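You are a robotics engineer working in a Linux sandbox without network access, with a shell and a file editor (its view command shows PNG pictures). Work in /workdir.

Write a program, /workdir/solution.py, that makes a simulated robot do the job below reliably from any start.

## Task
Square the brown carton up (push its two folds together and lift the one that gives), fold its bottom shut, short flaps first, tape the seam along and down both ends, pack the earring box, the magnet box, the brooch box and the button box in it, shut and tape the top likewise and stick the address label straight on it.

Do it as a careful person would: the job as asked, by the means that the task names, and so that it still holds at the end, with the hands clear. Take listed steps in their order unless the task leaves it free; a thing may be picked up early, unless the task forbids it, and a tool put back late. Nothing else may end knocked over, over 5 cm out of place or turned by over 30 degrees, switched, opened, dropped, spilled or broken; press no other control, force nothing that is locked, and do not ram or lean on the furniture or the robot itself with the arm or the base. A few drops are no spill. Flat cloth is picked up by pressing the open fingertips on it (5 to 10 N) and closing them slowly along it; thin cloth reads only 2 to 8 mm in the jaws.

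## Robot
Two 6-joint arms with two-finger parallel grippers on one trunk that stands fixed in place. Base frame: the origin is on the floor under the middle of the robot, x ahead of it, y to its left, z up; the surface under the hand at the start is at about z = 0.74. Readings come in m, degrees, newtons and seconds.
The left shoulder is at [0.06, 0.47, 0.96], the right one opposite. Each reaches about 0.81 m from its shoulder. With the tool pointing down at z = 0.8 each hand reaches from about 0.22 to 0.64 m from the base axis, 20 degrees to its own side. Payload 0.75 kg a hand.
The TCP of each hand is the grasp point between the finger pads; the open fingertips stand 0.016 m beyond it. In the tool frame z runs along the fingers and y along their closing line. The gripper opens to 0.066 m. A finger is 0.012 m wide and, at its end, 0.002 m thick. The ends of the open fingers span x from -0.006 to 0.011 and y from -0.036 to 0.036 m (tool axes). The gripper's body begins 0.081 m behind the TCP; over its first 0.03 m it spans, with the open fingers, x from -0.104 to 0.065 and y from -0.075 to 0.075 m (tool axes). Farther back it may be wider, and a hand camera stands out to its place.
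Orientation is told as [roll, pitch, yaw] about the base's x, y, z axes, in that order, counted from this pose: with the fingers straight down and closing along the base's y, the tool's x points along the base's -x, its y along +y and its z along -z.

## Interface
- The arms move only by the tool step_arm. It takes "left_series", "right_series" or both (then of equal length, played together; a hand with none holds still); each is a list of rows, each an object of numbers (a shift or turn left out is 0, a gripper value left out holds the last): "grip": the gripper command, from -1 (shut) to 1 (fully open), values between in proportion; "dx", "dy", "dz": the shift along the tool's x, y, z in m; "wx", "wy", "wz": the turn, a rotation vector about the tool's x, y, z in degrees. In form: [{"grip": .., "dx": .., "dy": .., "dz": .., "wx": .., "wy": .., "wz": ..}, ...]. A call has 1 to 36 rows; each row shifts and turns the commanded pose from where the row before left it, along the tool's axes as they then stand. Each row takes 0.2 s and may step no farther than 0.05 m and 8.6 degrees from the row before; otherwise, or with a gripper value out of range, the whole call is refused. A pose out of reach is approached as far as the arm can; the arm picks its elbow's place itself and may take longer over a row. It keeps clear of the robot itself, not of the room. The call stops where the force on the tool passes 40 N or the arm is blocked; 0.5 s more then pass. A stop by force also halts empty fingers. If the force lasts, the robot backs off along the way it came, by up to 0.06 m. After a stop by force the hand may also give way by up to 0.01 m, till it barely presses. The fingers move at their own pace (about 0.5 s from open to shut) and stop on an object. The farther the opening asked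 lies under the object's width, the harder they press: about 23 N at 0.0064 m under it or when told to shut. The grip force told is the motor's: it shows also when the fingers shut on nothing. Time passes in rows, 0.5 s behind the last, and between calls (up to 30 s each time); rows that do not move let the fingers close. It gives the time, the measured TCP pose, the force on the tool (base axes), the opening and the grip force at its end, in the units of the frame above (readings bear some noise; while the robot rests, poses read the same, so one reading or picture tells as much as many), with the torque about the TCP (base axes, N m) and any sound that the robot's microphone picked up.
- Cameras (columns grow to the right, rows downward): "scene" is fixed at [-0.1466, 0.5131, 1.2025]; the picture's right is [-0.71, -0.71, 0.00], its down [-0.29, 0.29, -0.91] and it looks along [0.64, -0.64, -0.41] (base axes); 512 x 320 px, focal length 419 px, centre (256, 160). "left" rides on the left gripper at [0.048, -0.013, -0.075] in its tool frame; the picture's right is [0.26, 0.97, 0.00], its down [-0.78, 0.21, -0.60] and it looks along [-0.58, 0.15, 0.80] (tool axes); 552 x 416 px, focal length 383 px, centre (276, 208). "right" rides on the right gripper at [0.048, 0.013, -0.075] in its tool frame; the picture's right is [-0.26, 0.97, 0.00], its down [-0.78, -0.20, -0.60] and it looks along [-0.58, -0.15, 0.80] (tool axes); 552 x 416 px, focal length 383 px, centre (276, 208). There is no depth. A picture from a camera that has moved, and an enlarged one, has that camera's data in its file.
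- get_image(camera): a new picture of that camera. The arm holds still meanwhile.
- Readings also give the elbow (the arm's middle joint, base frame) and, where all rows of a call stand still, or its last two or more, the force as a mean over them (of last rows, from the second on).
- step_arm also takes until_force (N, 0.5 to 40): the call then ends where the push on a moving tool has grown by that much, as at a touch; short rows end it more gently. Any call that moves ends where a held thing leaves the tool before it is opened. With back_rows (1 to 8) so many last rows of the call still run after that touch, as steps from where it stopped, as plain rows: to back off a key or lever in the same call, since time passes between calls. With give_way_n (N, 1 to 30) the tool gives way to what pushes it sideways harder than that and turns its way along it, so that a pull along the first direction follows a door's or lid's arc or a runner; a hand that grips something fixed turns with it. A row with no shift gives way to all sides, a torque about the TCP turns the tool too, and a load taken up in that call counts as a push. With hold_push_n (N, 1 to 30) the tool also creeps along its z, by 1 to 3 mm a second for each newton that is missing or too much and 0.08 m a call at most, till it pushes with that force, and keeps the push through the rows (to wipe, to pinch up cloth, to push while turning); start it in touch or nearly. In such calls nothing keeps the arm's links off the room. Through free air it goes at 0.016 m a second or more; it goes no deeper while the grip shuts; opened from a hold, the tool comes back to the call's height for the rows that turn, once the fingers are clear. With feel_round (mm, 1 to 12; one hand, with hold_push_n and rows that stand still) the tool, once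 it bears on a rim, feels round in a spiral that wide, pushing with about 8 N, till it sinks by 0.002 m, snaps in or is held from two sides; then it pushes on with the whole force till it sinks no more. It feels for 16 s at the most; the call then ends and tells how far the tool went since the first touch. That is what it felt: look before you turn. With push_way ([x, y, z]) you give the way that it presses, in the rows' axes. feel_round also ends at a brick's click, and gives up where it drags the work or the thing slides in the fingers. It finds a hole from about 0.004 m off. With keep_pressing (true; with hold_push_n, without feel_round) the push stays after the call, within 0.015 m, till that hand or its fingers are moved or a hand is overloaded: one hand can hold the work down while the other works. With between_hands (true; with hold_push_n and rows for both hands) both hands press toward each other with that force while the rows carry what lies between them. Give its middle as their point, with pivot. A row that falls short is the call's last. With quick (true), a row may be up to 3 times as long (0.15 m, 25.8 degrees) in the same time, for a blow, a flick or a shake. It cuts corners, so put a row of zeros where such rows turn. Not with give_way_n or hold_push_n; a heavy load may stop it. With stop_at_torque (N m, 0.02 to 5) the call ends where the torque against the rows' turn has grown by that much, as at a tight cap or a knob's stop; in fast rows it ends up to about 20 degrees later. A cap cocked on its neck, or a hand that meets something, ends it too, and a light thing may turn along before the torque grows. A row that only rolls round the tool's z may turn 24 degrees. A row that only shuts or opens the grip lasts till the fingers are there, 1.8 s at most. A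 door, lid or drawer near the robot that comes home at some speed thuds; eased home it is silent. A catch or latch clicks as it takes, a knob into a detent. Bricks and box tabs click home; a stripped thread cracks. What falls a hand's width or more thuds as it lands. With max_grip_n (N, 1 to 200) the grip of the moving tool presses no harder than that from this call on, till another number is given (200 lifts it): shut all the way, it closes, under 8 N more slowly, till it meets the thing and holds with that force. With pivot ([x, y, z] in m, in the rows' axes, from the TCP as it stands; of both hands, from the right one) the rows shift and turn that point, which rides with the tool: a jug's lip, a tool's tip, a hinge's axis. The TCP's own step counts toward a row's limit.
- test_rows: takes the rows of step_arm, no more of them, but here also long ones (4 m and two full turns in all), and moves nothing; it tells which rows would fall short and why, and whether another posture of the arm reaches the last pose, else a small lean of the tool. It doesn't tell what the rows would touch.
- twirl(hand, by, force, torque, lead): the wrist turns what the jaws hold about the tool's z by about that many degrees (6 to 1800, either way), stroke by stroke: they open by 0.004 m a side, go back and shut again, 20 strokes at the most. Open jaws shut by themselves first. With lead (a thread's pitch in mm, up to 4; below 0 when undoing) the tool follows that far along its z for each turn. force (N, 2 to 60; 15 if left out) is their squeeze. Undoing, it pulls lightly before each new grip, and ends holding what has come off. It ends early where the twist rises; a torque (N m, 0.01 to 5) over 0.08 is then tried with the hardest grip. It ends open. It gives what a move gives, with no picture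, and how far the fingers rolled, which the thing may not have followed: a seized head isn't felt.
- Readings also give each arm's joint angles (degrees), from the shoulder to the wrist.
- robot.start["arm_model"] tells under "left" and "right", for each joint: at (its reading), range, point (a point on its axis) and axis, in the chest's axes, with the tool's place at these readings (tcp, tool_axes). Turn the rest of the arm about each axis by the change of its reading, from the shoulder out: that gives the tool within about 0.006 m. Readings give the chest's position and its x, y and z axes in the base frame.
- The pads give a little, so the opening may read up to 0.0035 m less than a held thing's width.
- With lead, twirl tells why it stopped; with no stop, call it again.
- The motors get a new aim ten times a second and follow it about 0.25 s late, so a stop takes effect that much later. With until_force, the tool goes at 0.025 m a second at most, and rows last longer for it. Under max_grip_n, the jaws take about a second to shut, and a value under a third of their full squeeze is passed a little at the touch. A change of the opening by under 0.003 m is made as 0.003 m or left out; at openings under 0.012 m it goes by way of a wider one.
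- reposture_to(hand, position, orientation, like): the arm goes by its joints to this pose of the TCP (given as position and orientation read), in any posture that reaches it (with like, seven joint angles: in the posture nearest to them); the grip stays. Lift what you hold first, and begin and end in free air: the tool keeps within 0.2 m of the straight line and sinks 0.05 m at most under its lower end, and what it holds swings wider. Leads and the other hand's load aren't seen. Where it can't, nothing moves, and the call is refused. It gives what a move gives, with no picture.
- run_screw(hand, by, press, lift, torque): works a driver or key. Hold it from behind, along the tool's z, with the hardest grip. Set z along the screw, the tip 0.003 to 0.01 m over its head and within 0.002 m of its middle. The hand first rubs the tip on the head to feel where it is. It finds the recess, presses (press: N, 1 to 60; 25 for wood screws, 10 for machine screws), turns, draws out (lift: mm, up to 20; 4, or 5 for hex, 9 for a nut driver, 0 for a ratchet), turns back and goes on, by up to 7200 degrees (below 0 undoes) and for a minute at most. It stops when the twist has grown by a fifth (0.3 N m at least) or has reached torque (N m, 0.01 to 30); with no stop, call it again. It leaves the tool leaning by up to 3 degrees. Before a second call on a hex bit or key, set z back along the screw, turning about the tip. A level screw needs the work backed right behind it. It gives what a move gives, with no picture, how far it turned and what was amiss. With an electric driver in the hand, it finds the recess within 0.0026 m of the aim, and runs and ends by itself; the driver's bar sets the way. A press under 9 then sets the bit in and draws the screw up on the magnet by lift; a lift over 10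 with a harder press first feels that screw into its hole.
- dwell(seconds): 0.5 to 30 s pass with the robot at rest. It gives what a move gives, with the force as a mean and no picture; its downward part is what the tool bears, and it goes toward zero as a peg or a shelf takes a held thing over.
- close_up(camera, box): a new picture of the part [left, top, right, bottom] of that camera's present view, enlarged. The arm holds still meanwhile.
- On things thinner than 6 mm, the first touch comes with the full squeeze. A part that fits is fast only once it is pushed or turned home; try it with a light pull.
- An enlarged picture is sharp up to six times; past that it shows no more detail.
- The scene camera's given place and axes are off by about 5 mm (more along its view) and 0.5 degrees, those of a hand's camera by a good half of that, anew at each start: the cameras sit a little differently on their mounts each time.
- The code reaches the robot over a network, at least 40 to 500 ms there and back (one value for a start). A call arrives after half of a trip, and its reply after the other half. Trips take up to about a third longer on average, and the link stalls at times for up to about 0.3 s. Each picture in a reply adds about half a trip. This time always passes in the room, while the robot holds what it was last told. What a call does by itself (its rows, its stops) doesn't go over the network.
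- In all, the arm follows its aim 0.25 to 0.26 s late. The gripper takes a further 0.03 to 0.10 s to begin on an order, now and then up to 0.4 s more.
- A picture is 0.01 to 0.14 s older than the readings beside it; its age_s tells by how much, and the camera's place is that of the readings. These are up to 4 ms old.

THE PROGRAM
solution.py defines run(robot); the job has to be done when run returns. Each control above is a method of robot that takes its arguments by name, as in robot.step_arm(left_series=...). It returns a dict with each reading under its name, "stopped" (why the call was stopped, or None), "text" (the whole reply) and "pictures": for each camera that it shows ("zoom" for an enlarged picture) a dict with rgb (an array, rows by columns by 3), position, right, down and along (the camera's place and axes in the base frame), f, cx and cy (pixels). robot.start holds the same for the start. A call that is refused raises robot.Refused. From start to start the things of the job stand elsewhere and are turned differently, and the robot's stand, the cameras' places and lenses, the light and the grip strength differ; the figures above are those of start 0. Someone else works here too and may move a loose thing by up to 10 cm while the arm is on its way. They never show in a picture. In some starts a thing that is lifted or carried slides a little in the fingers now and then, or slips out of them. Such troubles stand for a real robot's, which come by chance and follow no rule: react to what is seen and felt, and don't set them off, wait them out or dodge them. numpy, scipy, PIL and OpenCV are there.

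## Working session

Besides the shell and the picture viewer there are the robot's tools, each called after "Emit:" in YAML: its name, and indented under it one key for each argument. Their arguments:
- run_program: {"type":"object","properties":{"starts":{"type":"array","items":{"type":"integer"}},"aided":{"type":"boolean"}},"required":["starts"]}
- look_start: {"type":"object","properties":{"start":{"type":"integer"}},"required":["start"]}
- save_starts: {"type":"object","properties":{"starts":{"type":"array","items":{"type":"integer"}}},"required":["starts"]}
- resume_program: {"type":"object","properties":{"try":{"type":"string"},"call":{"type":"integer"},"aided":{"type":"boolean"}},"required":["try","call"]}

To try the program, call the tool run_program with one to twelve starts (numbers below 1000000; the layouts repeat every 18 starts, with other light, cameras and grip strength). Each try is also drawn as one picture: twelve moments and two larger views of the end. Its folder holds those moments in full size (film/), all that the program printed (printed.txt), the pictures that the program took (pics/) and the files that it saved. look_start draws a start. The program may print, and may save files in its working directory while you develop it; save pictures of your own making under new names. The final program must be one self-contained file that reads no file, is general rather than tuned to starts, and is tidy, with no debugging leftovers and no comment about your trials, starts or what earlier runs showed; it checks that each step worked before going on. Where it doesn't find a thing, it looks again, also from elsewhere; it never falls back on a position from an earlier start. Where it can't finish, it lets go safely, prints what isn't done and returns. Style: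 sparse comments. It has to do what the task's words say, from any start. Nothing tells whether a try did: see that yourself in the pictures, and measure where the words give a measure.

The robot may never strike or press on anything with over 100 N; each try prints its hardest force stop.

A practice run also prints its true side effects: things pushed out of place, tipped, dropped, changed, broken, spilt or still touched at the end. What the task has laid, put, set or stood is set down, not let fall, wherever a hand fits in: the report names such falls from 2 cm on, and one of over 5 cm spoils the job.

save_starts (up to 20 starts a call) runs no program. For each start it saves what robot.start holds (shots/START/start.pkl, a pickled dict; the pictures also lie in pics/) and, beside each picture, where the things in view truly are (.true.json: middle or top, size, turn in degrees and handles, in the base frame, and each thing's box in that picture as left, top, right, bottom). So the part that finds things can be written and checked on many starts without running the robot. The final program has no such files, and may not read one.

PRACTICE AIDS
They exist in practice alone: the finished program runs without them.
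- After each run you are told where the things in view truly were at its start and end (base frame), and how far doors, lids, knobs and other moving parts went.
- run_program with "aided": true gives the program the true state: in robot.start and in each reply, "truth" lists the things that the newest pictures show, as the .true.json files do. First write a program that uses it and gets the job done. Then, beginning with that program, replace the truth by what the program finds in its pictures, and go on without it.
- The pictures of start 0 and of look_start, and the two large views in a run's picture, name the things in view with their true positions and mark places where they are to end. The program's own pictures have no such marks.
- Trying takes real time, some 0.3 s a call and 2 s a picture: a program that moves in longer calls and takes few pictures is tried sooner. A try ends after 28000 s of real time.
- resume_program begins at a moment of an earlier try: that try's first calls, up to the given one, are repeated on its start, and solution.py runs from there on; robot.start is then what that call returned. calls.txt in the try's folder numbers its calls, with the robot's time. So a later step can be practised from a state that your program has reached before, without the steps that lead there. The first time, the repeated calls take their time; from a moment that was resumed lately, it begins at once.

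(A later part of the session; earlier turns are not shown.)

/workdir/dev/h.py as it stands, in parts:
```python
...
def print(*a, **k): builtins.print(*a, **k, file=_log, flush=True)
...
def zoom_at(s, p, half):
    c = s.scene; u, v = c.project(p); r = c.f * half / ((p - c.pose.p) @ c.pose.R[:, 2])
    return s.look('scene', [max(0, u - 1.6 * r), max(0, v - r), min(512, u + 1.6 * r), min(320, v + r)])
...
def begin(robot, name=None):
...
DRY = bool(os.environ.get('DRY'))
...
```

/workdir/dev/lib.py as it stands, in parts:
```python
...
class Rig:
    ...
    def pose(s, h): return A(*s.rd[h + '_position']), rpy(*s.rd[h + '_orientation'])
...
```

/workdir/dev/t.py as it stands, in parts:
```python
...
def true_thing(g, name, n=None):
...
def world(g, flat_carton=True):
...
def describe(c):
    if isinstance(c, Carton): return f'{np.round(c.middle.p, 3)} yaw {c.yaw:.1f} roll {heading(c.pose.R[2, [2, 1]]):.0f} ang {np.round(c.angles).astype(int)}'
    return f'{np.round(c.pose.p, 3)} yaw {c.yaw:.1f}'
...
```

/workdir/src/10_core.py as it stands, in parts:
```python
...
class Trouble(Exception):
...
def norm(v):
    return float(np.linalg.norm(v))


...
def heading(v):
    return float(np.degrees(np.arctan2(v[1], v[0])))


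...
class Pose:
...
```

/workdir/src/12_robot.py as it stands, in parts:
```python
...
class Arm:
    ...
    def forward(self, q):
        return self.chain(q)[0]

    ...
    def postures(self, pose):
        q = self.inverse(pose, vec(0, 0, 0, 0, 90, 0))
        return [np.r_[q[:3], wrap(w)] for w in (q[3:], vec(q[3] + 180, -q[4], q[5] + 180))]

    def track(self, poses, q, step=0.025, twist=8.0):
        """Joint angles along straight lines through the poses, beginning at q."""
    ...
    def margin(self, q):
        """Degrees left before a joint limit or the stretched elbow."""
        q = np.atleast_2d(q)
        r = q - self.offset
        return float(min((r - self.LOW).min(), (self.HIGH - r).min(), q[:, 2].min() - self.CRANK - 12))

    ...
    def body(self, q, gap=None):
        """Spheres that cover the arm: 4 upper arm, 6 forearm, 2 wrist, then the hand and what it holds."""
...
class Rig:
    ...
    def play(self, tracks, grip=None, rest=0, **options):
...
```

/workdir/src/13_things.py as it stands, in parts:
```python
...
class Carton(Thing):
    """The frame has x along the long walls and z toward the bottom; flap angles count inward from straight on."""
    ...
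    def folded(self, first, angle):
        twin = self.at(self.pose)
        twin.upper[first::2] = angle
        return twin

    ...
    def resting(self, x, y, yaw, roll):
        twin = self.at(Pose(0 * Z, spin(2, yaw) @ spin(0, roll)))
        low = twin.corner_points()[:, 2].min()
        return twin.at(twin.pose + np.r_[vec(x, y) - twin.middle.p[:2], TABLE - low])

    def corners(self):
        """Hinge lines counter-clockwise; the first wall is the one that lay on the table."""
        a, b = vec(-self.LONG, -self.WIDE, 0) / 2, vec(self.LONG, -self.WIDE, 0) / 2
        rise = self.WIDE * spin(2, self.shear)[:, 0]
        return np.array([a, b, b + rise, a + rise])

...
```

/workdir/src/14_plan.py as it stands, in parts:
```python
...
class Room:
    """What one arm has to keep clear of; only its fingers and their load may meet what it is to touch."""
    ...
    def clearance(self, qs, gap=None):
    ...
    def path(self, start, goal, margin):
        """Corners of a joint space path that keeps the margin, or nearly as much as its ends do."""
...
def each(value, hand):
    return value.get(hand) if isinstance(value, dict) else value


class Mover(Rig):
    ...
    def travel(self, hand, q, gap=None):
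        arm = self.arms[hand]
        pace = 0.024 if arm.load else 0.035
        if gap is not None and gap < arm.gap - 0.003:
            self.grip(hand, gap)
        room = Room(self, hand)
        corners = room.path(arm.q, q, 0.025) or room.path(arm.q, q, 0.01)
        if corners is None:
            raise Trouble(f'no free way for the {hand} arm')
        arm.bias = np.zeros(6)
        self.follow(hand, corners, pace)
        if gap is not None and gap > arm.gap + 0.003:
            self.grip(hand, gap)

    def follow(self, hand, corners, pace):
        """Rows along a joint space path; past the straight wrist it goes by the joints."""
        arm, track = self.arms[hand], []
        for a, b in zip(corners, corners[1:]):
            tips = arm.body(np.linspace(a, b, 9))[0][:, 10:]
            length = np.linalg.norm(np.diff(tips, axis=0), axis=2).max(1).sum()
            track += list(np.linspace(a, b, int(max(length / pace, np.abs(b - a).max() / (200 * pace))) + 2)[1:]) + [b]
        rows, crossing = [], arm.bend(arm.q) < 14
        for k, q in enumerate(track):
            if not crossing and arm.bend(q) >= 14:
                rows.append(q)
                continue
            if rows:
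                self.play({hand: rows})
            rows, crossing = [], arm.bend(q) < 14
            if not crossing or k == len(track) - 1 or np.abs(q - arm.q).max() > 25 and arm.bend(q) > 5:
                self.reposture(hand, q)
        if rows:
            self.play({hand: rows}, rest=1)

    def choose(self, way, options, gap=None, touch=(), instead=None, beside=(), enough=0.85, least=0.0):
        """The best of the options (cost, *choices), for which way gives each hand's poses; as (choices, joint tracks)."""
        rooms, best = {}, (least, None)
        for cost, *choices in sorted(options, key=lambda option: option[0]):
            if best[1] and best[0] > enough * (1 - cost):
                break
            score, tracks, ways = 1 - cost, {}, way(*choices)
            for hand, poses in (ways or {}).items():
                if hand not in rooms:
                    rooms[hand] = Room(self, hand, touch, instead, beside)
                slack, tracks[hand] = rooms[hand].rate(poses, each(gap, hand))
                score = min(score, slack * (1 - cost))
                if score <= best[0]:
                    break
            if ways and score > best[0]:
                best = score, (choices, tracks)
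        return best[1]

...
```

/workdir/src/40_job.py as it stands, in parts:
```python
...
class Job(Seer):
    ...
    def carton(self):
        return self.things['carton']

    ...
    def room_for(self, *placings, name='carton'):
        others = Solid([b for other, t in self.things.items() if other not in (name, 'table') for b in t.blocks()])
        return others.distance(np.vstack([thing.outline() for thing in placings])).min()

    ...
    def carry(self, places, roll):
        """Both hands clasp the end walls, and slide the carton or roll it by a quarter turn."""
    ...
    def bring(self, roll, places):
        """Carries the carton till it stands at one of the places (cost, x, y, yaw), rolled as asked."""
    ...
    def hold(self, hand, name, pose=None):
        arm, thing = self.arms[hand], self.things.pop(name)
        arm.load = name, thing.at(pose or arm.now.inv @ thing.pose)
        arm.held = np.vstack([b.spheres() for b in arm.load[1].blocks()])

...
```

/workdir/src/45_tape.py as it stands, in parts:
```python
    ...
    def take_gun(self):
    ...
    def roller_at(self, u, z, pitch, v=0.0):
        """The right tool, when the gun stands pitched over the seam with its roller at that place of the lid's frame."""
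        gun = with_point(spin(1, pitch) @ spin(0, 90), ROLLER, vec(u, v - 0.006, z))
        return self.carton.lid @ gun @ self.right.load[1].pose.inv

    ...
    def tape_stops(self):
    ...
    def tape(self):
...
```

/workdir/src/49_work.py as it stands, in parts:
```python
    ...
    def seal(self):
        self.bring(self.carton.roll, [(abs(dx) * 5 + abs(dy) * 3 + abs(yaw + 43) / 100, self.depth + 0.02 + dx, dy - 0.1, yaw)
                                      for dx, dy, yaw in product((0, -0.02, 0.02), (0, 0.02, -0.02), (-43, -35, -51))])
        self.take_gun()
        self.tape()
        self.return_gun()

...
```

```bash
cd /workdir && cat > tmp/tp.py <<'E'
import sys,os; os.environ['DRY']='1'; sys.path.insert(0,'/workdir/dev')
from t import *
for ck in sys.argv[1:]:
    g=begin(None,ck)
    if ck.startswith('cal'): world(g)
    for b in BOXES: g.things.pop(b,None)
    g.hold('right','gun',GUN_GRIP.inv)
    c0=Carton(Pose(0*Z),90).folded(0,90).folded(1,90)
    L=g.things['leaflet'].pose; print(ck,'leaflet foot',L.p,heading(L.R[:,0]),'edge',g.edge)
    stops=sum(g.tape_stops(),[])
    for yaw in (-10,-20,-30,-37,-44,-51):
        print('yaw',yaw,'  y:',' '.join(f'{y:11.2f}' for y in np.arange(-0.2,0.01,0.04)))
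        for x in np.arange(0.37,0.48,0.02):
            row=[]
            for y in np.arange(-0.2,0.01,0.04):
                g.things['carton']=c0.resting(x,y,yaw,0); 
                poses=[g.roller_at(*s) for s in stops]; a=g.right
                best=max(((a.margin(qs),qs) for qs in (a.track(poses,q) for q in a.postures(poses[0]))),key=lambda t:t[0])
                cl=Room(g,'right',['carton','table'],None,()).clearance(best[1]).min()
                row.append(f'{best[0]:3.0f}/{cl*1000:3.0f}/{g.room_for(g.carton)*1000:3.0f}')
            print(f'   x {x:.2f}   ',' '.join(row))
E
python3 tmp/tp.py shut_0
```

```text
shut_0 leaflet foot [ 0.6182 -0.1688  0.74  ] 4.0 edge 0.255
yaw -10   y:       -0.20       -0.16       -0.12       -0.08       -0.04        0.00
   x 0.37     34/ 13/ 66  36/ 13/ 66  29/ 13/ 66  19/ 13/ 66   1/ 13/ 66 -12/ 13/ 66
   x 0.39     33/ 23/ 86  28/ 23/ 86  20/ 23/ 86   6/ 23/ 86 -12/ 21/ 86 -12/ 16/ 86
   x 0.41     25/ 33/ 89  19/ 33/ 86   7/ 33/ 84 -12/ 26/ 81 -12/ 20/ 78 -12/ 16/ 77
   x 0.43     14/ 35/ 69   4/ 36/ 66 -12/ 30/ 64 -12/ 25/ 61 -12/ 20/ 58 -12/ 15/ 57
   x 0.45    -10/ 35/ 49 -12/ 33/ 47 -12/ 29/ 44 -12/ 24/ 41 -12/ 19/ 38 -12/ 15/ 38
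   x 0.47    -12/ 35/ 29 -12/ 32/ 27 -12/ 29/ 24 -12/ 24/ 21 -12/ 19/ 18 -12/ 15/ 20
yaw -20   y:       -0.20       -0.16       -0.12       -0.08       -0.04        0.00
   x 0.37     41/ 10/ 58  45/ 10/ 58  40/ 10/ 58  33/ 10/ 58  23/ 10/ 58   6/ 10/ 58
   x 0.39     41/ 19/ 78  39/ 19/ 78  34/ 19/ 78  25/ 19/ 78  13/ 19/ 78 -12/ 18/ 78
   x 0.41     37/ 27/ 83  33/ 27/ 81  26/ 27/ 78  16/ 27/ 75  -6/ 25/ 72 -12/ 17/ 69
   x 0.43     30/ 36/ 63  24/ 36/ 61  16/ 36/ 58   0/ 30/ 55 -12/ 23/ 52 -12/ 17/ 50
   x 0.45     20/ 44/ 44  13/ 40/ 41  -1/ 33/ 38 -12/ 27/ 35 -12/ 22/ 32 -12/ 16/ 30
   x 0.47      6/ 39/ 24 -12/ 34/ 21 -12/ 31/ 18 -12/ 26/ 16 -12/ 20/ 13 -12/ 15/ 10
yaw -30   y:       -0.20       -0.16       -0.12       -0.08       -0.04        0.00
   x 0.37     38/ 10/ 54  38/ 10/ 54  37/ 10/ 54  36/ 10/ 54  29/ 10/ 54  -1/ 10/ 54
   x 0.39     41/ 18/ 74  40/ 18/ 74  40/ 18/ 74  37/ 18/ 74  29/ 18/ 74   3/ 18/ 74
   x 0.41     43/ 25/ 82  43/ 25/ 79  38/ 25/ 76  31/ 25/ 73  21/ 25/ 70   3/ 25/ 68
   x 0.43     41/ 32/ 62  37/ 32/ 59  31/ 32/ 56  23/ 32/ 53  10/ 32/ 50 -12/ 19/ 48
   x 0.45     34/ 43/ 42  29/ 43/ 39  22/ 43/ 36  12/ 36/ 33 -12/ 24/ 31 -12/ 17/ 28
   x 0.47     25/ 46/ 22  20/ 43/ 19  11/ 37/ 16 -12/ 28/ 14 -12/ 22/ 11 -12/ 15/  9
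yaw -37   y:       -0.20       -0.16       -0.12       -0.08       -0.04        0.00
   x 0.37     34/ 12/ 54  33/ 12/ 54  31/ 12/ 54  27/ 12/ 54 -12/ 12/ 54 -12/ 12/ 54
   x 0.39     36/ 18/ 74  35/ 18/ 74  33/ 18/ 74  28/ 18/ 74 -12/ 18/ 74 -12/ 18/ 74
   x 0.41     38/ 25/ 83  37/ 25/ 80  35/ 25/ 77  29/ 25/ 74  -6/ 25/ 71 -12/ 25/ 69
   x 0.43     41/ 32/ 63  39/ 32/ 60  37/ 32/ 57  29/ 32/ 54  -4/ 30/ 51 -12/ 28/ 49
   x 0.45     41/ 42/ 43  37/ 42/ 40  32/ 39/ 37  24/ 33/ 34  -4/ 30/ 32 -12/ 20/ 29
   x 0.47     34/ 50/ 23  30/ 45/ 20  23/ 38/ 17  14/ 33/ 15 -12/ 24/ 12 -12/ 17/  9
yaw -44   y:       -0.20       -0.16       -0.12       -0.08       -0.04        0.00
   x 0.37     29/ 13/ 55  27/ 13/ 55  23/ 13/ 55 -12/ 13/ 55 -12/ 13/ 55 -12/ 13/ 55
   x 0.39     31/ 20/ 75  29/ 20/ 75  25/ 20/ 75 -12/ 20/ 75 -12/ 20/ 75 -12/ 20/ 75
   x 0.41     33/ 26/ 85  31/ 26/ 82  27/ 26/ 79 -12/ 26/ 77 -12/ 26/ 74 -12/ 26/ 71
   x 0.43     35/ 32/ 65  33/ 32/ 62  27/ 32/ 59 -12/ 30/ 57 -12/ 30/ 54 -12/ 26/ 51
   x 0.45     37/ 43/ 45  35/ 38/ 42  26/ 32/ 39 -12/ 30/ 37 -12/ 28/ 34 -12/ 23/ 31
   x 0.47     39/ 44/ 25  35/ 37/ 22  25/ 32/ 20 -12/ 29/ 17 -12/ 27/ 14 -12/ 17/ 11
yaw -51   y:       -0.20       -0.16       -0.12       -0.08       -0.04        0.00
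   x 0.37     23/ 15/ 58  19/ 15/ 58 -12/ 15/ 58 -12/ 15/ 58 -12/ 15/ 58 -12/ 15/ 58
   x 0.39     25/ 21/ 78  21/ 21/ 78 -12/ 21/ 78 -12/ 21/ 78 -12/ 21/ 78 -12/ 21/ 78
   x 0.41     27/ 28/ 89  23/ 28/ 86 -12/ 28/ 83 -12/ 28/ 80 -12/ 27/ 78 -12/ 24/ 75
   x 0.43     29/ 35/ 69  25/ 32/ 66 -12/ 30/ 63 -12/ 29/ 60 -12/ 26/ 58 -12/ 21/ 55
   x 0.45     31/ 37/ 49  24/ 32/ 46 -12/ 29/ 43 -12/ 28/ 41 -12/ 24/ 38 -12/ 18/ 35
   x 0.47     33/ 36/ 29  22/ 31/ 26 -12/ 29/ 23 -12/ 26/ 21 -12/ 22/ 18 -12/ 15/ 15
```

```bash
cd /workdir && cat > tmp/tp2.py <<'E'
import sys,os; os.environ['DRY']='1'; sys.path.insert(0,'/workdir/dev')
from t import *
import io, contextlib, copy
for n in range(18):
    g=begin(None,f'cal_{n}'); 
    with contextlib.redirect_stdout(io.StringIO()): world(g)
    L=g.things['leaflet'].pose; builtins.print(n,np.round(L.p[:2],3),round(heading(L.R[:,0])),'edge',g.edge,'depth',round(g.depth,3),'feeder',np.round(g.things['feeder'].pose.p[:2],3),round(g.things['feeder'].yaw),'gun',np.round(g.gun_home.p[:2],3),round(heading(g.gun_home.R[:,0])))
E
python3 tmp/tp2.py
```

```text
0 [ 0.618 -0.2  ] 0 edge 0.255 depth 0.428 feeder [0.62  0.174] -108 gun [ 0.51  -0.553] 10
1 [ 0.589 -0.077] -11 edge 0.255 depth 0.389 feeder [0.592 0.216] -76 gun [ 0.496 -0.439] 8
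2 [ 0.627 -0.256] 0 edge 0.255 depth 0.437 feeder [0.596 0.094] -90 gun [ 0.464 -0.592] 10
3 [ 0.618 -0.2  ] 0 edge 0.255 depth 0.428 feeder [0.633 0.173] -100 gun [ 0.517 -0.554] 7
4 [ 0.618 -0.2  ] 0 edge 0.255 depth 0.428 feeder [0.598 0.097] -85 gun [ 0.515 -0.562] -3
5 [ 0.668 -0.2  ] 0 edge 0.305 depth 0.44 feeder [0.691 0.214] -82 gun [ 0.58 -0.48] 5
6 [ 0.618 -0.2  ] 0 edge 0.255 depth 0.428 feeder [0.611 0.177] -97 gun [ 0.45  -0.537] 1
7 [ 0.575 -0.213] 0 edge 0.255 depth 0.385 feeder [0.607 0.088] -86 gun [ 0.426 -0.508] 0
8 [ 0.627 -0.256] 0 edge 0.255 depth 0.437 feeder [0.596 0.094] -90 gun [ 0.464 -0.592] 10
9 [ 0.592 -0.27 ] 10 edge 0.255 depth 0.385 feeder [0.612 0.101] -109 gun [ 0.454 -0.579] 4
10 [ 0.668 -0.2  ] 0 edge 0.305 depth 0.44 feeder [0.667 0.111] -71 gun [ 0.5   -0.528] -4
11 [ 0.599 -0.108] 2 edge 0.255 depth 0.41 feeder [0.619 0.221] -69 gun [ 0.495 -0.412] -1
12 [ 0.603 -0.105] -3 edge 0.255 depth 0.412 feeder [0.576 0.194] -105 gun [ 0.512 -0.533] 14
13 [ 0.618 -0.2  ] 0 edge 0.255 depth 0.428 feeder [0.596 0.144] -90 gun [ 0.464 -0.542] 10
14 [ 0.616 -0.276] 0 edge 0.255 depth 0.426 feeder [0.571 0.096] -88 gun [ 0.439 -0.522] 9
15 [ 0.668 -0.2  ] 0 edge 0.305 depth 0.44 feeder [0.646 0.194] -90 gun [ 0.514 -0.492] 10
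16 [ 0.616 -0.106] 3 edge 0.255 depth 0.427 feeder [0.615 0.209] -108 gun [ 0.437 -0.488] 15
17 [ 0.591 -0.212] -1 edge 0.255 depth 0.402 feeder [0.608 0.118] -117 gun [ 0.481 -0.533] 8
```

```bash
cd /workdir && cat > tmp/tp3.py <<'E'
import sys,os; os.environ['DRY']='1'; os.environ['OMP_NUM_THREADS']='1'; sys.path.insert(0,'/workdir/dev')
from t import *
import io, contextlib, copy
def slack(g,way,options,gap,touch,instead,beside):
    r=g.choose(way,options,gap,touch,instead,beside)
    if not r: return ' --/--'
    return f"{min(g.arms[h].margin(qs) for h,qs in r[1].items()):3.0f}/{1000*min(Room(g,h,touch,instead,beside).clearance(qs,each(gap,h)).min() for h,qs in r[1].items()):2.0f}"
n=sys.argv[1]
g=begin(None,f'cal_{n}')
with contextlib.redirect_stdout(io.StringIO()): world(g)
for b in BOXES: g.things.pop(b,None)
c0=Carton(Pose(0*Z),90).folded(0,90).folded(1,90)
gun=g.things['gun']
for yaw in (-28,-36,-44):
  for x in map(float,sys.argv[2:]):
    for y in (-0.17,-0.14,-0.11):
        out=[]
        def enter(way,options,what,gap=None,touch=(),instead=None,beside=(),**k):
            out.append(slack(g,way,options,gap,touch,instead,beside))
            r=g.choose(way,options,gap,touch,instead,beside)
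            if not r: raise Trouble(what)
            for h,qs in r[1].items(): a=g.arms[h]; a.q=qs[0]; a.goal=a.forward(a.q); a.command=a.goal
            return r[0]
        g.enter=enter; g.withdraw=lambda h:None
        g.things['gun']=gun; g.right.load=None; g.right.held=np.zeros((0,4)); g.right.gap=0.022
        g.things['carton']=c0.folded(0,45).resting(x,y,yaw,0); room=g.room_for(g.carton)
        with contextlib.redirect_stdout(io.StringIO()):
            try: g.carry([(0,g.depth,-0.03,-88)],0)
            except Trouble as e: pass
            g.things['carton']=c0.folded(0,45).resting(x,y,yaw,0)
            g.hold('right','gun',GUN_GRIP.inv); g.right.gap=0.022
            try: g.tape()
            except Trouble as e: out.append(str(e))
        builtins.print(yaw,x,y,f'room {room*1000:.0f}',' '.join(out))
E
(python3 tmp/tp3.py 7 0.39 0.41 > tmp/o1.txt &  python3 tmp/tp3.py 5 0.42 0.44 > tmp/o2.txt; wait); paste tmp/o1.txt tmp/o2.txt
```

```text
-28 0.39 -0.17 room 57  11/27  47/18  20/21  17/12	-28 0.42 -0.17 room 105  --/--  39/29  14/24   9/11
-28 0.39 -0.14 room 57   6/29  45/18  27/21  22/16	-28 0.42 -0.14 room 105  --/--  35/29  25/23  23/17
-28 0.39 -0.11 room 57  --/--  41/18  26/18  27/21	-28 0.42 -0.11 room 105  --/--  31/29  30/21  22/17
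-28 0.41 -0.17 room 37  --/--  42/25  16/21  12/10	-28 0.44 -0.17 room 100  --/--  32/38  15/25  15/11
-28 0.41 -0.14 room 37  --/--  39/25  25/20  19/14	-28 0.44 -0.14 room 100  --/--  28/38  23/23  12/11
-28 0.41 -0.11 room 37  --/--  34/25  25/18  24/18	-28 0.44 -0.11 room 100  --/--  22/38  29/21  19/15
-36 0.39 -0.17 room 57  19/27  41/18  25/20   8/11	-36 0.42 -0.17 room 104  10/25  42/28  16/20  13/10
-36 0.39 -0.14 room 57  17/31  40/18  31/19  16/12	-36 0.42 -0.14 room 104   6/28  40/28  29/21   8/12
-36 0.39 -0.11 room 57  13/29  35/18  21/19  21/16	-36 0.42 -0.11 room 104  --/--  36/28  34/21  23/18
-36 0.41 -0.17 room 37  13/26  44/25  23/20  15/11	-36 0.44 -0.17 room 100  --/--  41/36  21/22   8/10
-36 0.41 -0.14 room 37  10/29  41/25  29/19  11/11	-36 0.44 -0.14 room 100  --/--  37/36  27/21  15/10
-36 0.41 -0.11 room 37   5/29  36/25  19/19  17/14	-36 0.44 -0.11 room 100  --/--  33/36  30/21  10/13
-44 0.39 -0.17 room 59  26/28  35/20  28/27  12/11	-44 0.42 -0.17 room 105  19/25  34/29  26/20   2/ 7
-44 0.39 -0.14 room 59  24/32  32/20  25/18  18/12	-44 0.42 -0.14 room 105  17/29  32/29  21/20  12/10
-44 0.39 -0.11 room 59  22/32  20/20  27/27  13/13	-44 0.42 -0.11 room 105  14/31  21/29  22/20  17/14
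-44 0.41 -0.17 room 39  21/26  37/26  21/18   7/11	-44 0.44 -0.17 room 102  13/23  36/37  13/21  --/-- hold the carton
-44 0.41 -0.14 room 39  19/30  32/26  23/17  14/11	-44 0.44 -0.14 room 102  11/27  32/35  27/20   7/10
-44 0.41 -0.11 room 39  17/31  21/26  24/17   8/14	-44 0.44 -0.11 room 102   7/31  21/31  32/20  13/14
```

```bash
cd /workdir && python3 - <<'E'
p='src/49_work.py'; s=open(p).read()
old=s[s.index("        self.bring(self.carton.roll, [(abs(dx)"):s.index("        self.take_gun()")]
new="""        self.bring(self.carton.roll, [(abs(dx) * 15 + abs(dy) * 15, max(0.4, self.edge + 0.12) + dx, dy - 0.135, -42)
                                      for dx, dy in product((0, -0.015), (0, -0.015))])
"""
s=s.replace(old,new)
open(p,'w').write(s)
E
dev/go shut_0 "steps(g,'seal','seal',0)" && dev/dry
```

```text
== seal 266
#266 move the carton: [(0.4, -0.135, -42), 58, 0, 0.0] {'l': (32, 31), 'r': (20, 33)} 0.0s
#274 pick the tape gun up: [0] {'r': (16, 6)} 0.0s
#283 tape the seam: [] {'r': (30, 22)} 0.0s
#289 hold the carton: [-0.06, 0, 0, 50, 0] {'l': (33, 24)} 0.1s
#300 hold the carton: [0.02, 0.04, -60, 60, 0] {'l': (7, 12)} 0.2s
#321 put the tape gun back: [0, 0, 0] {'r': (37, 15)} 0.0s
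dry ok
```

Emit:
resume_program:
  try: "059_start0"
  call: 266
  aided: true

```text
start 0: the program crashed; ended at 569 s after 32 calls; force stops 0; side effects: order gun is still touched; picture: runs/060_start0/film.png
truly, at the start (base frame, m): brown carton middle [0.439, -0.115, 0.742], turned -90.0 degrees; earring box middle [0.343, 0.064, 0.753], turned 35.0 degrees; brown carton inside top [0.397, -0.115, 0.818], turned -90.0 degrees; magnet box middle [0.44, 0.181, 0.755], turned -123.0 degrees; brooch box middle [0.465, 0.057, 0.752], turned 2.0 degrees; button box middle [0.318, 0.231, 0.754], turned -91.0 degrees; address label middle [0.595, 0.182, 0.815], turned -108.0 degrees; brown carton back bottom flap middle [0.353, -0.265, 0.751], turned to 0.0 degrees (shut 90.0, open 0.0); brown carton front bottom flap middle [0.353, -0.115, 0.742], turned to 0.0 degrees (shut 90.0, open 0.0); brown carton left bottom flap middle [0.357, -0.085, 0.748], turned to 0.0 degrees (shut 90.0, open 0.0); brown carton back wall middle [0.439, -0.265, 0.751], turned to 178.0 degrees (shut 90.0, open 0.0); brown carton left wall middle [0.439, -0.085, 0.748], turned to 2.0 degrees (shut 90.0, open 0.0); brown carton right bottom flap middle [0.357, -0.295, 0.744], turned to -0.0 degrees (shut 90.0, open 0.0); brown carton back top flap middle [0.525, -0.265, 0.751], turned to 0.0 degrees (shut 90.0, open 0.0); brown carton front top flap middle [0.526, -0.115, 0.742], turned to 0.0 degrees (shut 90.0, open 0.0); brown carton left top flap middle [0.522, -0.085, 0.748], turned to 0.0 degrees (shut 90.0, open 0.0)
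truly, at the end (base frame, m): brown carton middle [0.327, -0.214, 0.864], turned -42.0 degrees; earring box middle [0.388, 0.329, 0.753], turned 90.0 degrees; brown carton inside top [0.379, -0.157, 0.906], turned -42.0 degrees; magnet box middle [0.295, 0.327, 0.755], turned -1.0 degrees; brooch box middle [0.478, 0.302, 0.752], turned 178.0 degrees; button box middle [0.318, 0.231, 0.754], turned -91.0 degrees; address label middle [0.595, 0.182, 0.815], turned -108.0 degrees; red tape gun middle [0.553, -0.573, 0.892], turned -3.0 degrees; toadstool cap middle [0.51, 0.425, 0.749], turned 90.0 degrees; brown carton right wall middle [0.459, -0.23, 0.864], turned to 88.9 degrees (shut 90.0, open 0.0); brown carton right bottom flap middle [0.431, -0.204, 0.908], turned to 90.7 degrees (shut 90.0, open 0.0); brown carton front bottom flap middle [0.347, -0.193, 0.937], turned to 49.3 degrees (shut 90.0, open 0.0); brown carton front top flap middle [0.328, -0.213, 0.778], turned to 1.2 degrees (shut 90.0, open 0.0); label feeder middle [0.62, 0.174, 0.777], turned -108.0 degrees
truly, parts that move: brown carton back bottom flap turns from 90 (shut) to 0 (open) degrees: 0 at the start, 0 to 90.3 on the way, 51.5 at the end; brown carton front bottom flap turns from 90 (shut) to 0 (open) degrees: 0 at the start, 0 to 87.8 on the way, 49.3 at the end; brown carton left bottom flap turns from 90 (shut) to 0 (open) degrees: 0 at the start, 0 to 146 on the way, 87.7 at the end; brown carton back wall turns from 90 (shut) to 0 (open) degrees: 178 at the start, 88 to 178 on the way, 91.1 at the end; brown carton left wall turns from 90 (shut) to 0 (open) degrees: 2 at the start, 2 to 91.9 on the way, 88.9 at the end; brown carton right bottom flap turns from 90 (shut)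 to 0 (open) degrees: -0 at the start, -0 to 151.8 on the way, 90.7 at the end; brown carton back top flap turns from 90 (shut) to 0 (open) degrees: 0 at the start, 0 to 1.7 on the way, 0.2 at the end; brown carton front top flap turns from 90 (shut) to 0 (open) degrees: 0 at the start, -0.9 to 1.6 on the way, 1.2 at the end
Traceback (most recent call last):
  File "solution.py", line 6, in run
    steps(g,'seal','seal',0)
    ~~~~~^^^^^^^^^^^^^^^^^^^
  File "/workdir/dev/t.py", line 73, in steps
    print('==', name, g.n); f()
                            ~^^
  File "m.py", line 1470, in seal
    self.tape()
    ~~~~~~~~~^^
  File "m.py", line 1422, in tape
    self.reach('carton', way, [(0,)], 'tape the seam', None, ['table'], lambda: {'carton': self.carton.folded(0, 90)})
    ~~~~~~~~~~^^^^^^^^^^^^^^^^^^^^^^^^^^^^^^^^^^^^^^^^^^^^^^^^^^^^^^^^^^^^^^^^^^^^^^^^^^^^^^^^^^^^^^^^^^^^^^^^^^^^^^^^
  File "m.py", line 956, in reach
    choices = self.enter(way, options, what, gap, (name, *touch), instead(), **more)
  File "/workdir/dev/h.py", line 176, in enter_
    return _enter(s, way, options, what, gap, touch, instead, beside, **k)
  File "m.py", line 769, in enter
    self.travel(hand, qs[0], each(gap, hand))
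    ~~~~~~~~~~~^^^^^^^^^^^^^^^^^^^^^^^^^^^^^^
  File "m.py", line 714, in travel
    self.follow(hand, corners, pace)
    ~~~~~~~~~~~^^^^^^^^^^^^^^^^^^^^^
  File "m.py", line 734, in follow
    self.reposture(hand, q)
    ~~~~~~~~~~~~~~^^^^^^^^^
  File "m.py", line 375, in reposture
    self.call('reposture_to', hand=hand, position=aim.p.tolist(), orientation=angles.tolist(),
    ~~~~~~~~~^^^^^^^^^^^^^^^^^^^^^^^^^^^^^^^^^^^^^^^^^^^^^^^^^^^^^^^^^^^^^^^^^^^^^^^^^^^^^^^^^
  File "/workdir/dev/h.py", line 16, in call
    r = _call(s, name, **k); s.n = getattr(s, 'n', 0) + 1; note(s, r)
  File "m.py", line 346, in call
    reply = getattr(self.robot, name)(**arguments)
Refused: it found no way there; nothing moved
```

```bash
cd /workdir && cat $(dev/L)/log.txt | cut -c1-250; tail -5 $(dev/L)/printed.txt
```

```text
== seal 266
#266 move the carton: [(0.4, -0.135, -42), 58, 0, 0.0] {'l': (32, 31), 'r': (20, 33)} 0.0s
   #273 carton [ 0.422 -0.042  0.863] yaw -96.9 roll 0 ang [91 50 91 52 88  1  0  0  0] moved 0
   #283 carton [ 0.38  -0.158  0.864] yaw -42.3 roll 0 ang [89 49 91 52 88  1  0  0  0] moved 25
#283 pick the tape gun up: [0] {'r': (16, 6)} 0.0s
   #291 gun [ 0.51  -0.553  0.769] yaw 10.0 moved 0
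#295 tape the seam: [] {'r': (29, 15)} 0.0s
           ~~~~~~~~~~~~^^
Refused: it found no way there; nothing moved
```

```bash
cd /workdir && dev/lag shut_0 274 280; awk '$1>=284' $(dev/L)/lag.txt | python3 -c "
import sys, numpy as np
np.set_printoptions(precision=1, suppress=True, linewidth=220)
for l in sys.stdin:
    r=np.array(l.split(),float); print(int(r[0]), int(r[1]), r[2:8], r[2:8]-r[8:14], r[14:17])
"; tail -16 $(dev/L)/calls.txt | tr '\n' ';'; dev/dry 2 60 | sed -n '/pick the tape/,/hold the carton/p'
```

```text
274 l tip [435.4  96.2 855.7] aim-tip [ 1.7 -2.   7.2] F [-0.  0.  3.]
274 r tip [ 402.6 -180.2  857.8] aim-tip [1.8 1.7 7.2] F [2. 1. 2.]
275 l tip [438.5  96.2 861.7] aim-tip [ 8.3 -4.7 29.1] F [-1.  0. -5.]
275 r tip [ 405.2 -179.1  860. ] aim-tip [ 4.5  3.5 10. ] F [-7. -4. -1.]
276 l tip [440.7  95.5 861.2] aim-tip [ 3.9 -1.6  7.7] F [-11.   9.   0.]
277 l tip [440.9  95.4 861.2] aim-tip [ 1.2 -3.  23.6] F [10. -8. -4.]
278 l tip [440.   70.  858.1] aim-tip [ -1.5 -10.   10.8] F [-10.  14.   0.]
278 r tip [ 411.6 -153.1  857.4] aim-tip [1.9 9.2 9.3] F [-11. -12.   0.]
279 l tip [317.1 -62.9 858.4] aim-tip [ 4.8 -5.6 12.4] F [-7. 16.  2.]
279 r tip [ 484.9 -213.5  860.3] aim-tip [-2.1  8.2  7.6] F [-13.  -8.   1.]
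280 l tip [298.5 -42.8 863. ] aim-tip [-0.8 -4.7 24.9] F [  4. -13.  -2.]
280 r tip [ 503.5 -227.1  861.4] aim-tip [ 3.4 -0.5  6.8] F [-18.  -5.  -1.]
284 -1 [  16.7   46.7   56.4   27.4   95.7 -124.6] [-0.1 -0.6 -0.4  0.1  0.1 -0.2] [-3.5 -0.6  1.2]
285 -1 [ -13.2   22.8  107.7  -48.6   15.3 -126.4] [-0.2 -2.3  0.5 -1.5 -0.8  1.2] [10.5 -1.7 -4. ]
288 -1 [ -26.8   13.3  131.9  -83.4  -21.  -126.9] [-0.2 -1.8  0.1 -0.1 -0.3 -0. ] [ 8.  -2.7 -5.3]
292 -1 [ -26.8   13.3  131.9  -83.4  -21.  -126.9] [-0.2 -1.7  0.  -0.1 -0.3  0. ] [ 6.7 -1.9 -5.9]
293 -1 [ -26.8   28.5  130.6  -57.3  -25.4 -155.4] [ 0.  -0.3 -0.7 -0.1 -0.1  0.3] [-5.4  3.2  6.5]
294 -1 [ -26.8   28.5  130.6  -57.3  -25.4 -155.4] [-0.  -0.3 -0.7 -0.3 -0.   0.6] [-5.3  3.8  4.5]
295 -1 [ -26.8    7.4  130.   -97.2  -21.1 -111. ] [-0.1 -2.4 -1.   0.1 -0.5  0.5] [-1.8  1.1 -9.8]
296 1 [-37.3 -32.1 130.   19.4  60.5 -40. ] [ 0.1 -0.8 -0.1 -0.   0.2  0. ] [ 6.9 -5.4  3.1]
297 -1 [ -22.     6.5  126.7  -85.9  -14.1 -104. ] [ 0.3 -2.6 -1.4 -1.5  0.3  2.7] [-0.2 -2.3 -7.7]
282 543.0 s get_image;283 543.4 s get_image;284 544.9 s step_arm;285 549.3 s step_arm;286 550.8 s reposture_to;287 551.8 s reposture_to;288 553.2 s step_arm;289 553.5 s close_up;290 553.8 s get_image;291 554.2 s get_image;292 555.4 s step_arm;293 557.8 s step_arm;294 559.9 s step_arm;295 563.7 s step_arm;296 567.7 s step_arm;297 569.1 s step_arm;#274 pick the tape gun up: [0] {'r': (16, 6)} 0.0s
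#275 r n=1 end [  18   47   57   27   93 -123] margin 20 at [  18   47   57   27   93 -123] jump 0 q5min 93 
#276 r n=16 end [ -12   25  107  -49   13 -125] margin 20 at [  18   47   57   27   93 -123] jump 7 q5min 13 
#279 r n=2 end [ -26   15  131  -83  -23 -125] margin 42 at [ -26   15  131  -83  -23 -125] jump 6 q5min 18 
#280 r n=1 end [ -26   15  131  -83  -23 -125] margin 42 at [ -26   15  131  -83  -23 -125] jump 0 q5min 23 
#281 r n=7 end [ -26   29  131  -58  -28 -154] margin 16 at [ -26   29  131  -58  -28 -154] jump 5 q5min 23 
#282 r n=1 end [ -26   29  131  -58  -28 -154] margin 16 at [ -26   29  131  -58  -28 -154] jump 0 q5min 28 
#283 r n=13 end [ -26   10  131  -97  -23 -110] margin 16 at [ -26   29  131  -58  -28 -154] jump 4 q5min 23 
#283 tape the seam: [] {'r': (30, 22)} 0.0s
#284 l n=15 end [-35 -32 130  16  61 -41] margin 37 at [-71  30  89  26  35 -47] jump 4 q5min 35 
#285 r n=3 end [ -21   10  127  -87  -17 -103] margin 43 at [ -26   10  131  -97  -23 -110] jump 4 q5min 17 
#288 r n=17 end [ 23   7  91  15  47 -34] margin 58 at [ -2   9 111 -41  12 -72] jump 4 q5min 12 
#289 r n=1 end [ 23   7  91  15  47 -34] margin 60 at [ 23   7  91  15  47 -34] jump 0 q5min 47 
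#289 hold the carton: [-0.06, 0, 0, 50, 0] {'l': (33, 24)} 0.1s
```

```bash
cd /workdir && dev/su 271 272 273 281 282 283
```

```text
[271, 272, 273, 281, 282, 283, 289, 290, 291]
```

View /workdir/tmp/m.png

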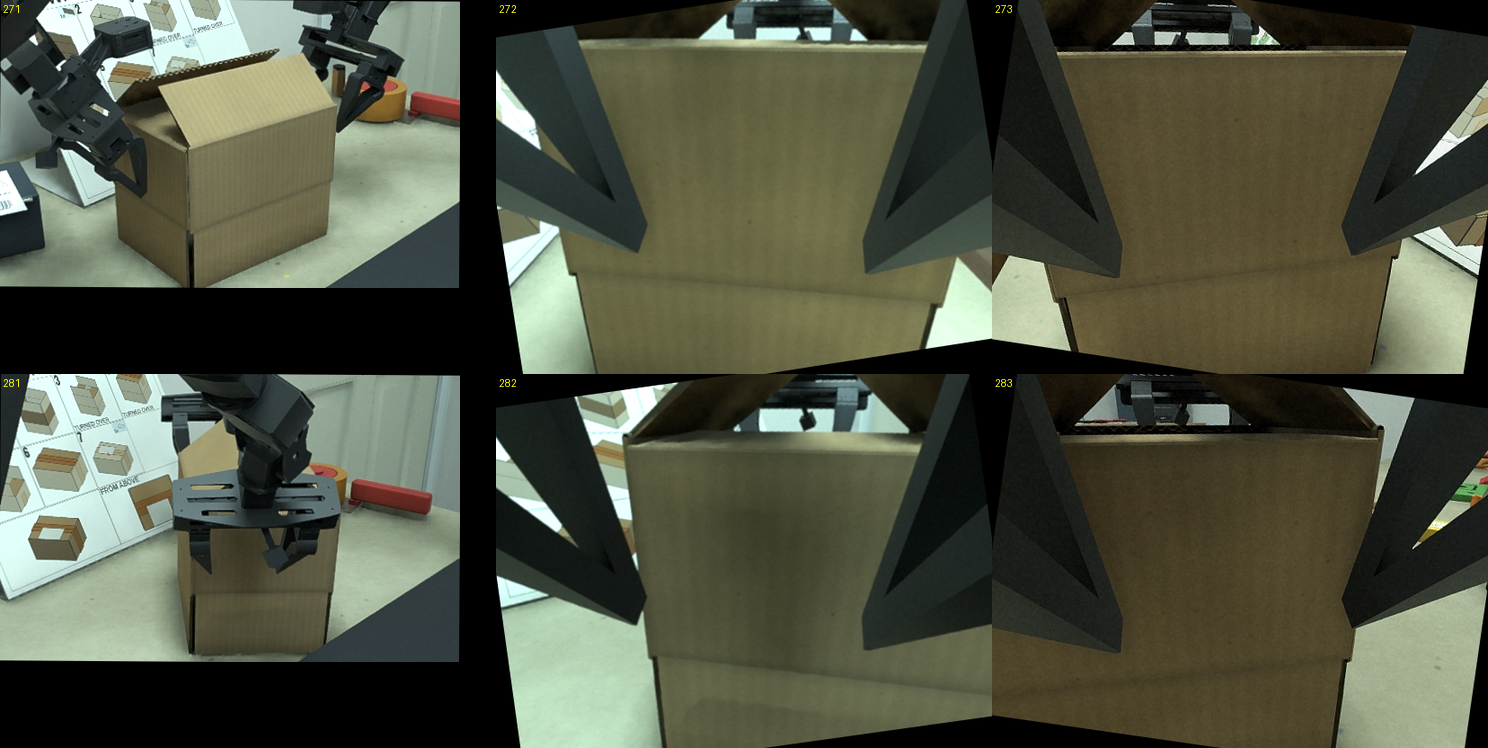

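```bash
cd /workdir && dev/go shut_0 "
a=g.right
g.lift_off('right',height=0.1)
g.travel('right', vec(0,10,100,20,60,0))
for q in ((-10,10,110,-50,-30,-60),(10,10,100,30,40,20),(0,10,110,80,-25,-100),(0,10,110,-20,25,10),(0,10,110,100,-25,-60),(0,10,110,100,25,-60)):
    g.swing(right=vec(*q),pace=5,rest=1); show(g,'right'); print(np.round(a.read_q+a.offset-a.q,1), g.reading['clock'])
"; dev/dry
```

```text
#269 r n=18 end [-10  10 110 -50 -30 -60] margin 57 at [  0  10 100  20  60   0] jump 5 q5min 0 <<<
[0. 0. 0. 0. 0. 0.] 516.5
#270 r n=16 end [ 10  10 100  30  40  20] margin 57 at [-10  10 110 -50 -30 -60] jump 5 q5min 1 <<<
[0. 0. 0. 0. 0. 0.] 516.5
#271 r n=24 end [   0   10  110   80  -25 -100] margin 57 at [ 10  10 100  30  40  20] jump 5 q5min 1 <<<
[0. 0. 0. 0. 0. 0.] 516.5
#272 r n=22 end [  0  10 110 -20  25  10] margin 57 at [   0   10  110   80  -25 -100] jump 5 q5min 0 <<<
[0. 0. 0. 0. 0. 0.] 516.5
#273 r n=24 end [  0  10 110 100 -25 -60] margin 57 at [  0  10 110 -20  25  10] jump 5 q5min 0 <<<
[0. 0. 0. 0. 0. 0.] 516.5
#274 r n=10 end [  0  10 110 100  25 -60] margin 57 at [  0  10 110 100 -25 -60] jump 5 q5min 0 <<<
[0. 0. 0. 0. 0. 0.] 516.5
dry ok
```

Emit:
resume_program:
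  try: "059_start0"
  call: 266
  aided: true

```text
start 0: the program ran to its end; ended at 556 s after 8 calls; force stops 0; side effects: none; picture: runs/061_start0/film.png
truly, at the start (base frame, m): brown carton middle [0.439, -0.115, 0.742], turned -90.0 degrees; earring box middle [0.343, 0.064, 0.753], turned 35.0 degrees; brown carton inside top [0.397, -0.115, 0.818], turned -90.0 degrees; magnet box middle [0.44, 0.181, 0.755], turned -123.0 degrees; brooch box middle [0.465, 0.057, 0.752], turned 2.0 degrees; button box middle [0.318, 0.231, 0.754], turned -91.0 degrees; address label middle [0.595, 0.182, 0.815], turned -108.0 degrees; brown carton back bottom flap middle [0.353, -0.265, 0.751], turned to 0.0 degrees (shut 90.0, open 0.0); brown carton front bottom flap middle [0.353, -0.115, 0.742], turned to 0.0 degrees (shut 90.0, open 0.0); brown carton left bottom flap middle [0.357, -0.085, 0.748], turned to 0.0 degrees (shut 90.0, open 0.0); brown carton back wall middle [0.439, -0.265, 0.751], turned to 178.0 degrees (shut 90.0, open 0.0); brown carton left wall middle [0.439, -0.085, 0.748], turned to 2.0 degrees (shut 90.0, open 0.0); brown carton right bottom flap middle [0.357, -0.295, 0.744], turned to -0.0 degrees (shut 90.0, open 0.0); brown carton back top flap middle [0.525, -0.265, 0.751], turned to 0.0 degrees (shut 90.0, open 0.0); brown carton front top flap middle [0.526, -0.115, 0.742], turned to 0.0 degrees (shut 90.0, open 0.0); brown carton left top flap middle [0.522, -0.085, 0.748], turned to 0.0 degrees (shut 90.0, open 0.0)
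truly, at the end (base frame, m): brown carton middle [0.345, -0.034, 0.864], turned -97.0 degrees; earring box middle [0.388, 0.329, 0.753], turned 90.0 degrees; magnet box middle [0.295, 0.327, 0.755], turned -1.0 degrees; brooch box middle [0.478, 0.302, 0.752], turned 178.0 degrees; button box middle [0.318, 0.231, 0.754], turned -91.0 degrees; address label middle [0.595, 0.182, 0.815], turned -108.0 degrees; brown carton front bottom flap middle [0.374, -0.038, 0.937], turned to 49.7 degrees (shut 90.0, open 0.0); brown carton left bottom flap middle [0.431, 0.026, 0.909], turned to 88.1 degrees (shut 90.0, open 0.0); brown carton back bottom flap middle [0.469, -0.045, 0.936], turned to 51.6 degrees (shut 90.0, open 0.0); brown carton right bottom flap middle [0.413, -0.11, 0.908], turned to 90.8 degrees (shut 90.0, open 0.0); brown carton left wall middle [0.435, 0.064, 0.864], turned to 91.3 degrees (shut 90.0, open 0.0); brown carton back wall middle [0.498, -0.049, 0.864], turned to 88.7 degrees (shut 90.0, open 0.0); brown carton front top flap middle [0.346, -0.034, 0.778], turned to 1.2 degrees (shut 90.0, open 0.0); brown carton left top flap middle [0.435, 0.064, 0.782], turned to 0.0 degrees (shut 90.0, open 0.0); red tape gun middle [0.51, -0.553, 0.769], turned 10.0 degrees; carton leaflet middle [0.715, -0.162, 0.873], turned -86.0 degrees
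truly, parts that move: brown carton back bottom flap turns from 90 (shut) to 0 (open) degrees: 0 at the start, 0 to 51.6 on the way, 51.6 at the end; brown carton front bottom flap turns from 90 (shut) to 0 (open) degrees: 0 at the start, 0 to 49.7 on the way, 49.7 at the end; brown carton left bottom flap turns from 90 (shut) to 0 (open) degrees: 0 at the start, 0 to 88.1 on the way, 88.1 at the end; brown carton back wall turns from 90 (shut) to 0 (open) degrees: 178 at the start, 88.7 to 178 on the way, 88.7 at the end; brown carton left wall turns from 90 (shut) to 0 (open) degrees: 2 at the start, 2 to 91.3 on the way, 91.3 at the end; brown carton right bottom flap turns from 90 (shut) to 0 (open) degrees: -0 at the start, -0 to 90.8 on the way, 90.8 at the end; brown carton back top flap turns from 90 (shut) to 0 (open) degrees: 0 at the start, 0 to 0 on the way, 0 at the end; brown carton front top flap turns from 90 (shut) to 0 (open) degrees: 0 at the start, 0 to 1.2 on the way, 1.2 at the end
```

```bash
cd /workdir && cat $(dev/L)/log.txt | cut -c1-250; tail -5 $(dev/L)/printed.txt
```

```text
#269 r [ 0.617 -0.49   1.068] err [-1.1  0.4  4.1] [-0.5 -0.6 -0. ] F [10.  0.  0.] gap 0.0 q [-11   9 111 -49 -28 -62]
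[ 0.1 -0.5  0.1  0.4 -0.  -0.9] 528.4
#270 r [ 0.54  -0.32   0.989] err [-0.5  0.2  4. ] [ 0.2 -0.6  0.1] F [-0.  1. -6.] gap 0.0 q [  9   9 101  30  42  18]
[-0.  -0.5  0.2  0.3 -0.1 -0.4] 535.7
#271 r [ 0.595 -0.553  1.024] err [-0.8  0.5  6.5] [-0.2 -0.7  0.2] F [ 8. -1. -0.] gap 0.0 q [  -1    9  111   80  -22 -101]
[ 0.  -0.7  0.1 -0.4  0.   0.2] 541.5
#272 r [ 0.548 -0.5    0.941] err [-0.4 -1.   5.9] [-0.1 -0.7  0. ] F [ 5. -1. -1.] gap 0.0 q [ -1   9 111 -20  27   9]
[-0.1 -0.8  0.2 -0.  -0.1 -0.1] 546.9
#273 r [ 0.579 -0.554  0.997] err [-1.6 -0.7  5.2] [ 0.1 -0.4  0.1] F [ 1.  0. -2.] gap 0.0 q [ -1   9 111 100 -22 -62]
[-0.2 -0.8  0.2  0.3  0.2 -0.4] 552.6
#274 r [ 0.594 -0.388  1.022] err [-1.7 -1.3  5.4] [-0.3 -0.4 -0.2] F [-0.  1. -0.] gap 0.0 q [ -1   9 111  99  27 -61]
[-0.1 -0.9  0.2 -0.7 -0.3  0.6] 555.6
```

```bash
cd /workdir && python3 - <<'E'
p='src/14_plan.py'; s=open(p).read()
old=s[s.index("    def follow(self"):s.index("    def choose(self")]
s=s.replace(old,'')
old=s[s.index("        self.follow(hand, corners, pace)\n"):s.index("        if gap is not None and gap > arm.gap")]
s=s.replace(old,'''        track = []
        for a, b in zip(corners, corners[1:]):
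            tips = arm.body(np.linspace(a, b, 9))[0][:, 10:]
            length = np.linalg.norm(np.diff(tips, axis=0), axis=2).max(1).sum()
            track += list(np.linspace(a, b, int(max(length / pace, np.abs(b - a).max() / (200 * pace))) + 2)[1:]) + [b]
        self.play({hand: track}, rest=1)
''')
open(p,'w').write(s)
E
dev/go shut_0 "steps(g,'seal','seal',0)" && dev/dry
```

```text
== seal 266
#266 move the carton: [(0.4, -0.135, -42), 58, 0, 0.0] {'l': (32, 31), 'r': (20, 33)} 0.0s
#274 pick the tape gun up: [0] {'r': (16, 6)} 0.0s
#276 r n=24 end [ -26   15  131  -83  -23 -125] margin 20 at [  18   47   57   27   93 -123] jump 7 q5min 1 <<<
#280 tape the seam: [] {'r': (30, 22)} 0.0s
#282 r n=33 end [ 23   7  91  15  47 -34] margin 43 at [ -26   10  131  -97  -23 -110] jump 4 q5min 1 <<<
#283 hold the carton: [-0.06, 0, 0, 50, 0] {'l': (33, 24)} 0.1s
#294 hold the carton: [0.02, 0.04, -60, 60, 0] {'l': (7, 12)} 0.2s
#315 put the tape gun back: [0, 0, 0] {'r': (37, 15)} 0.0s
dry ok
```

```bash
cd /workdir && cat >> dev/t.py <<'E'
def spy(g, *names):
    for name in names:
        def wrap_(f, name=name):
            def w(s, *a, **k):
                r = f(s, *a, **k)
                if not DRY:
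                    n = s.n + 1; zoom_at(s, s.carton.lid.p, 0.15); c = true_thing(s, 'carton', n)
                    print(f'   {name} -> {r} #{s.n}', c and describe(c), 'F', np.round(s.left.force), np.round(s.right.force), 'gap', s.right.gap)
                return r
            return w
        setattr(Job, name, wrap_(getattr(Job, name)))
E
dev/go shut_0 "spy(g,'roll','steady','take_gun'); steps(g,'seal','seal',0)"
```

```text
(no output)
```

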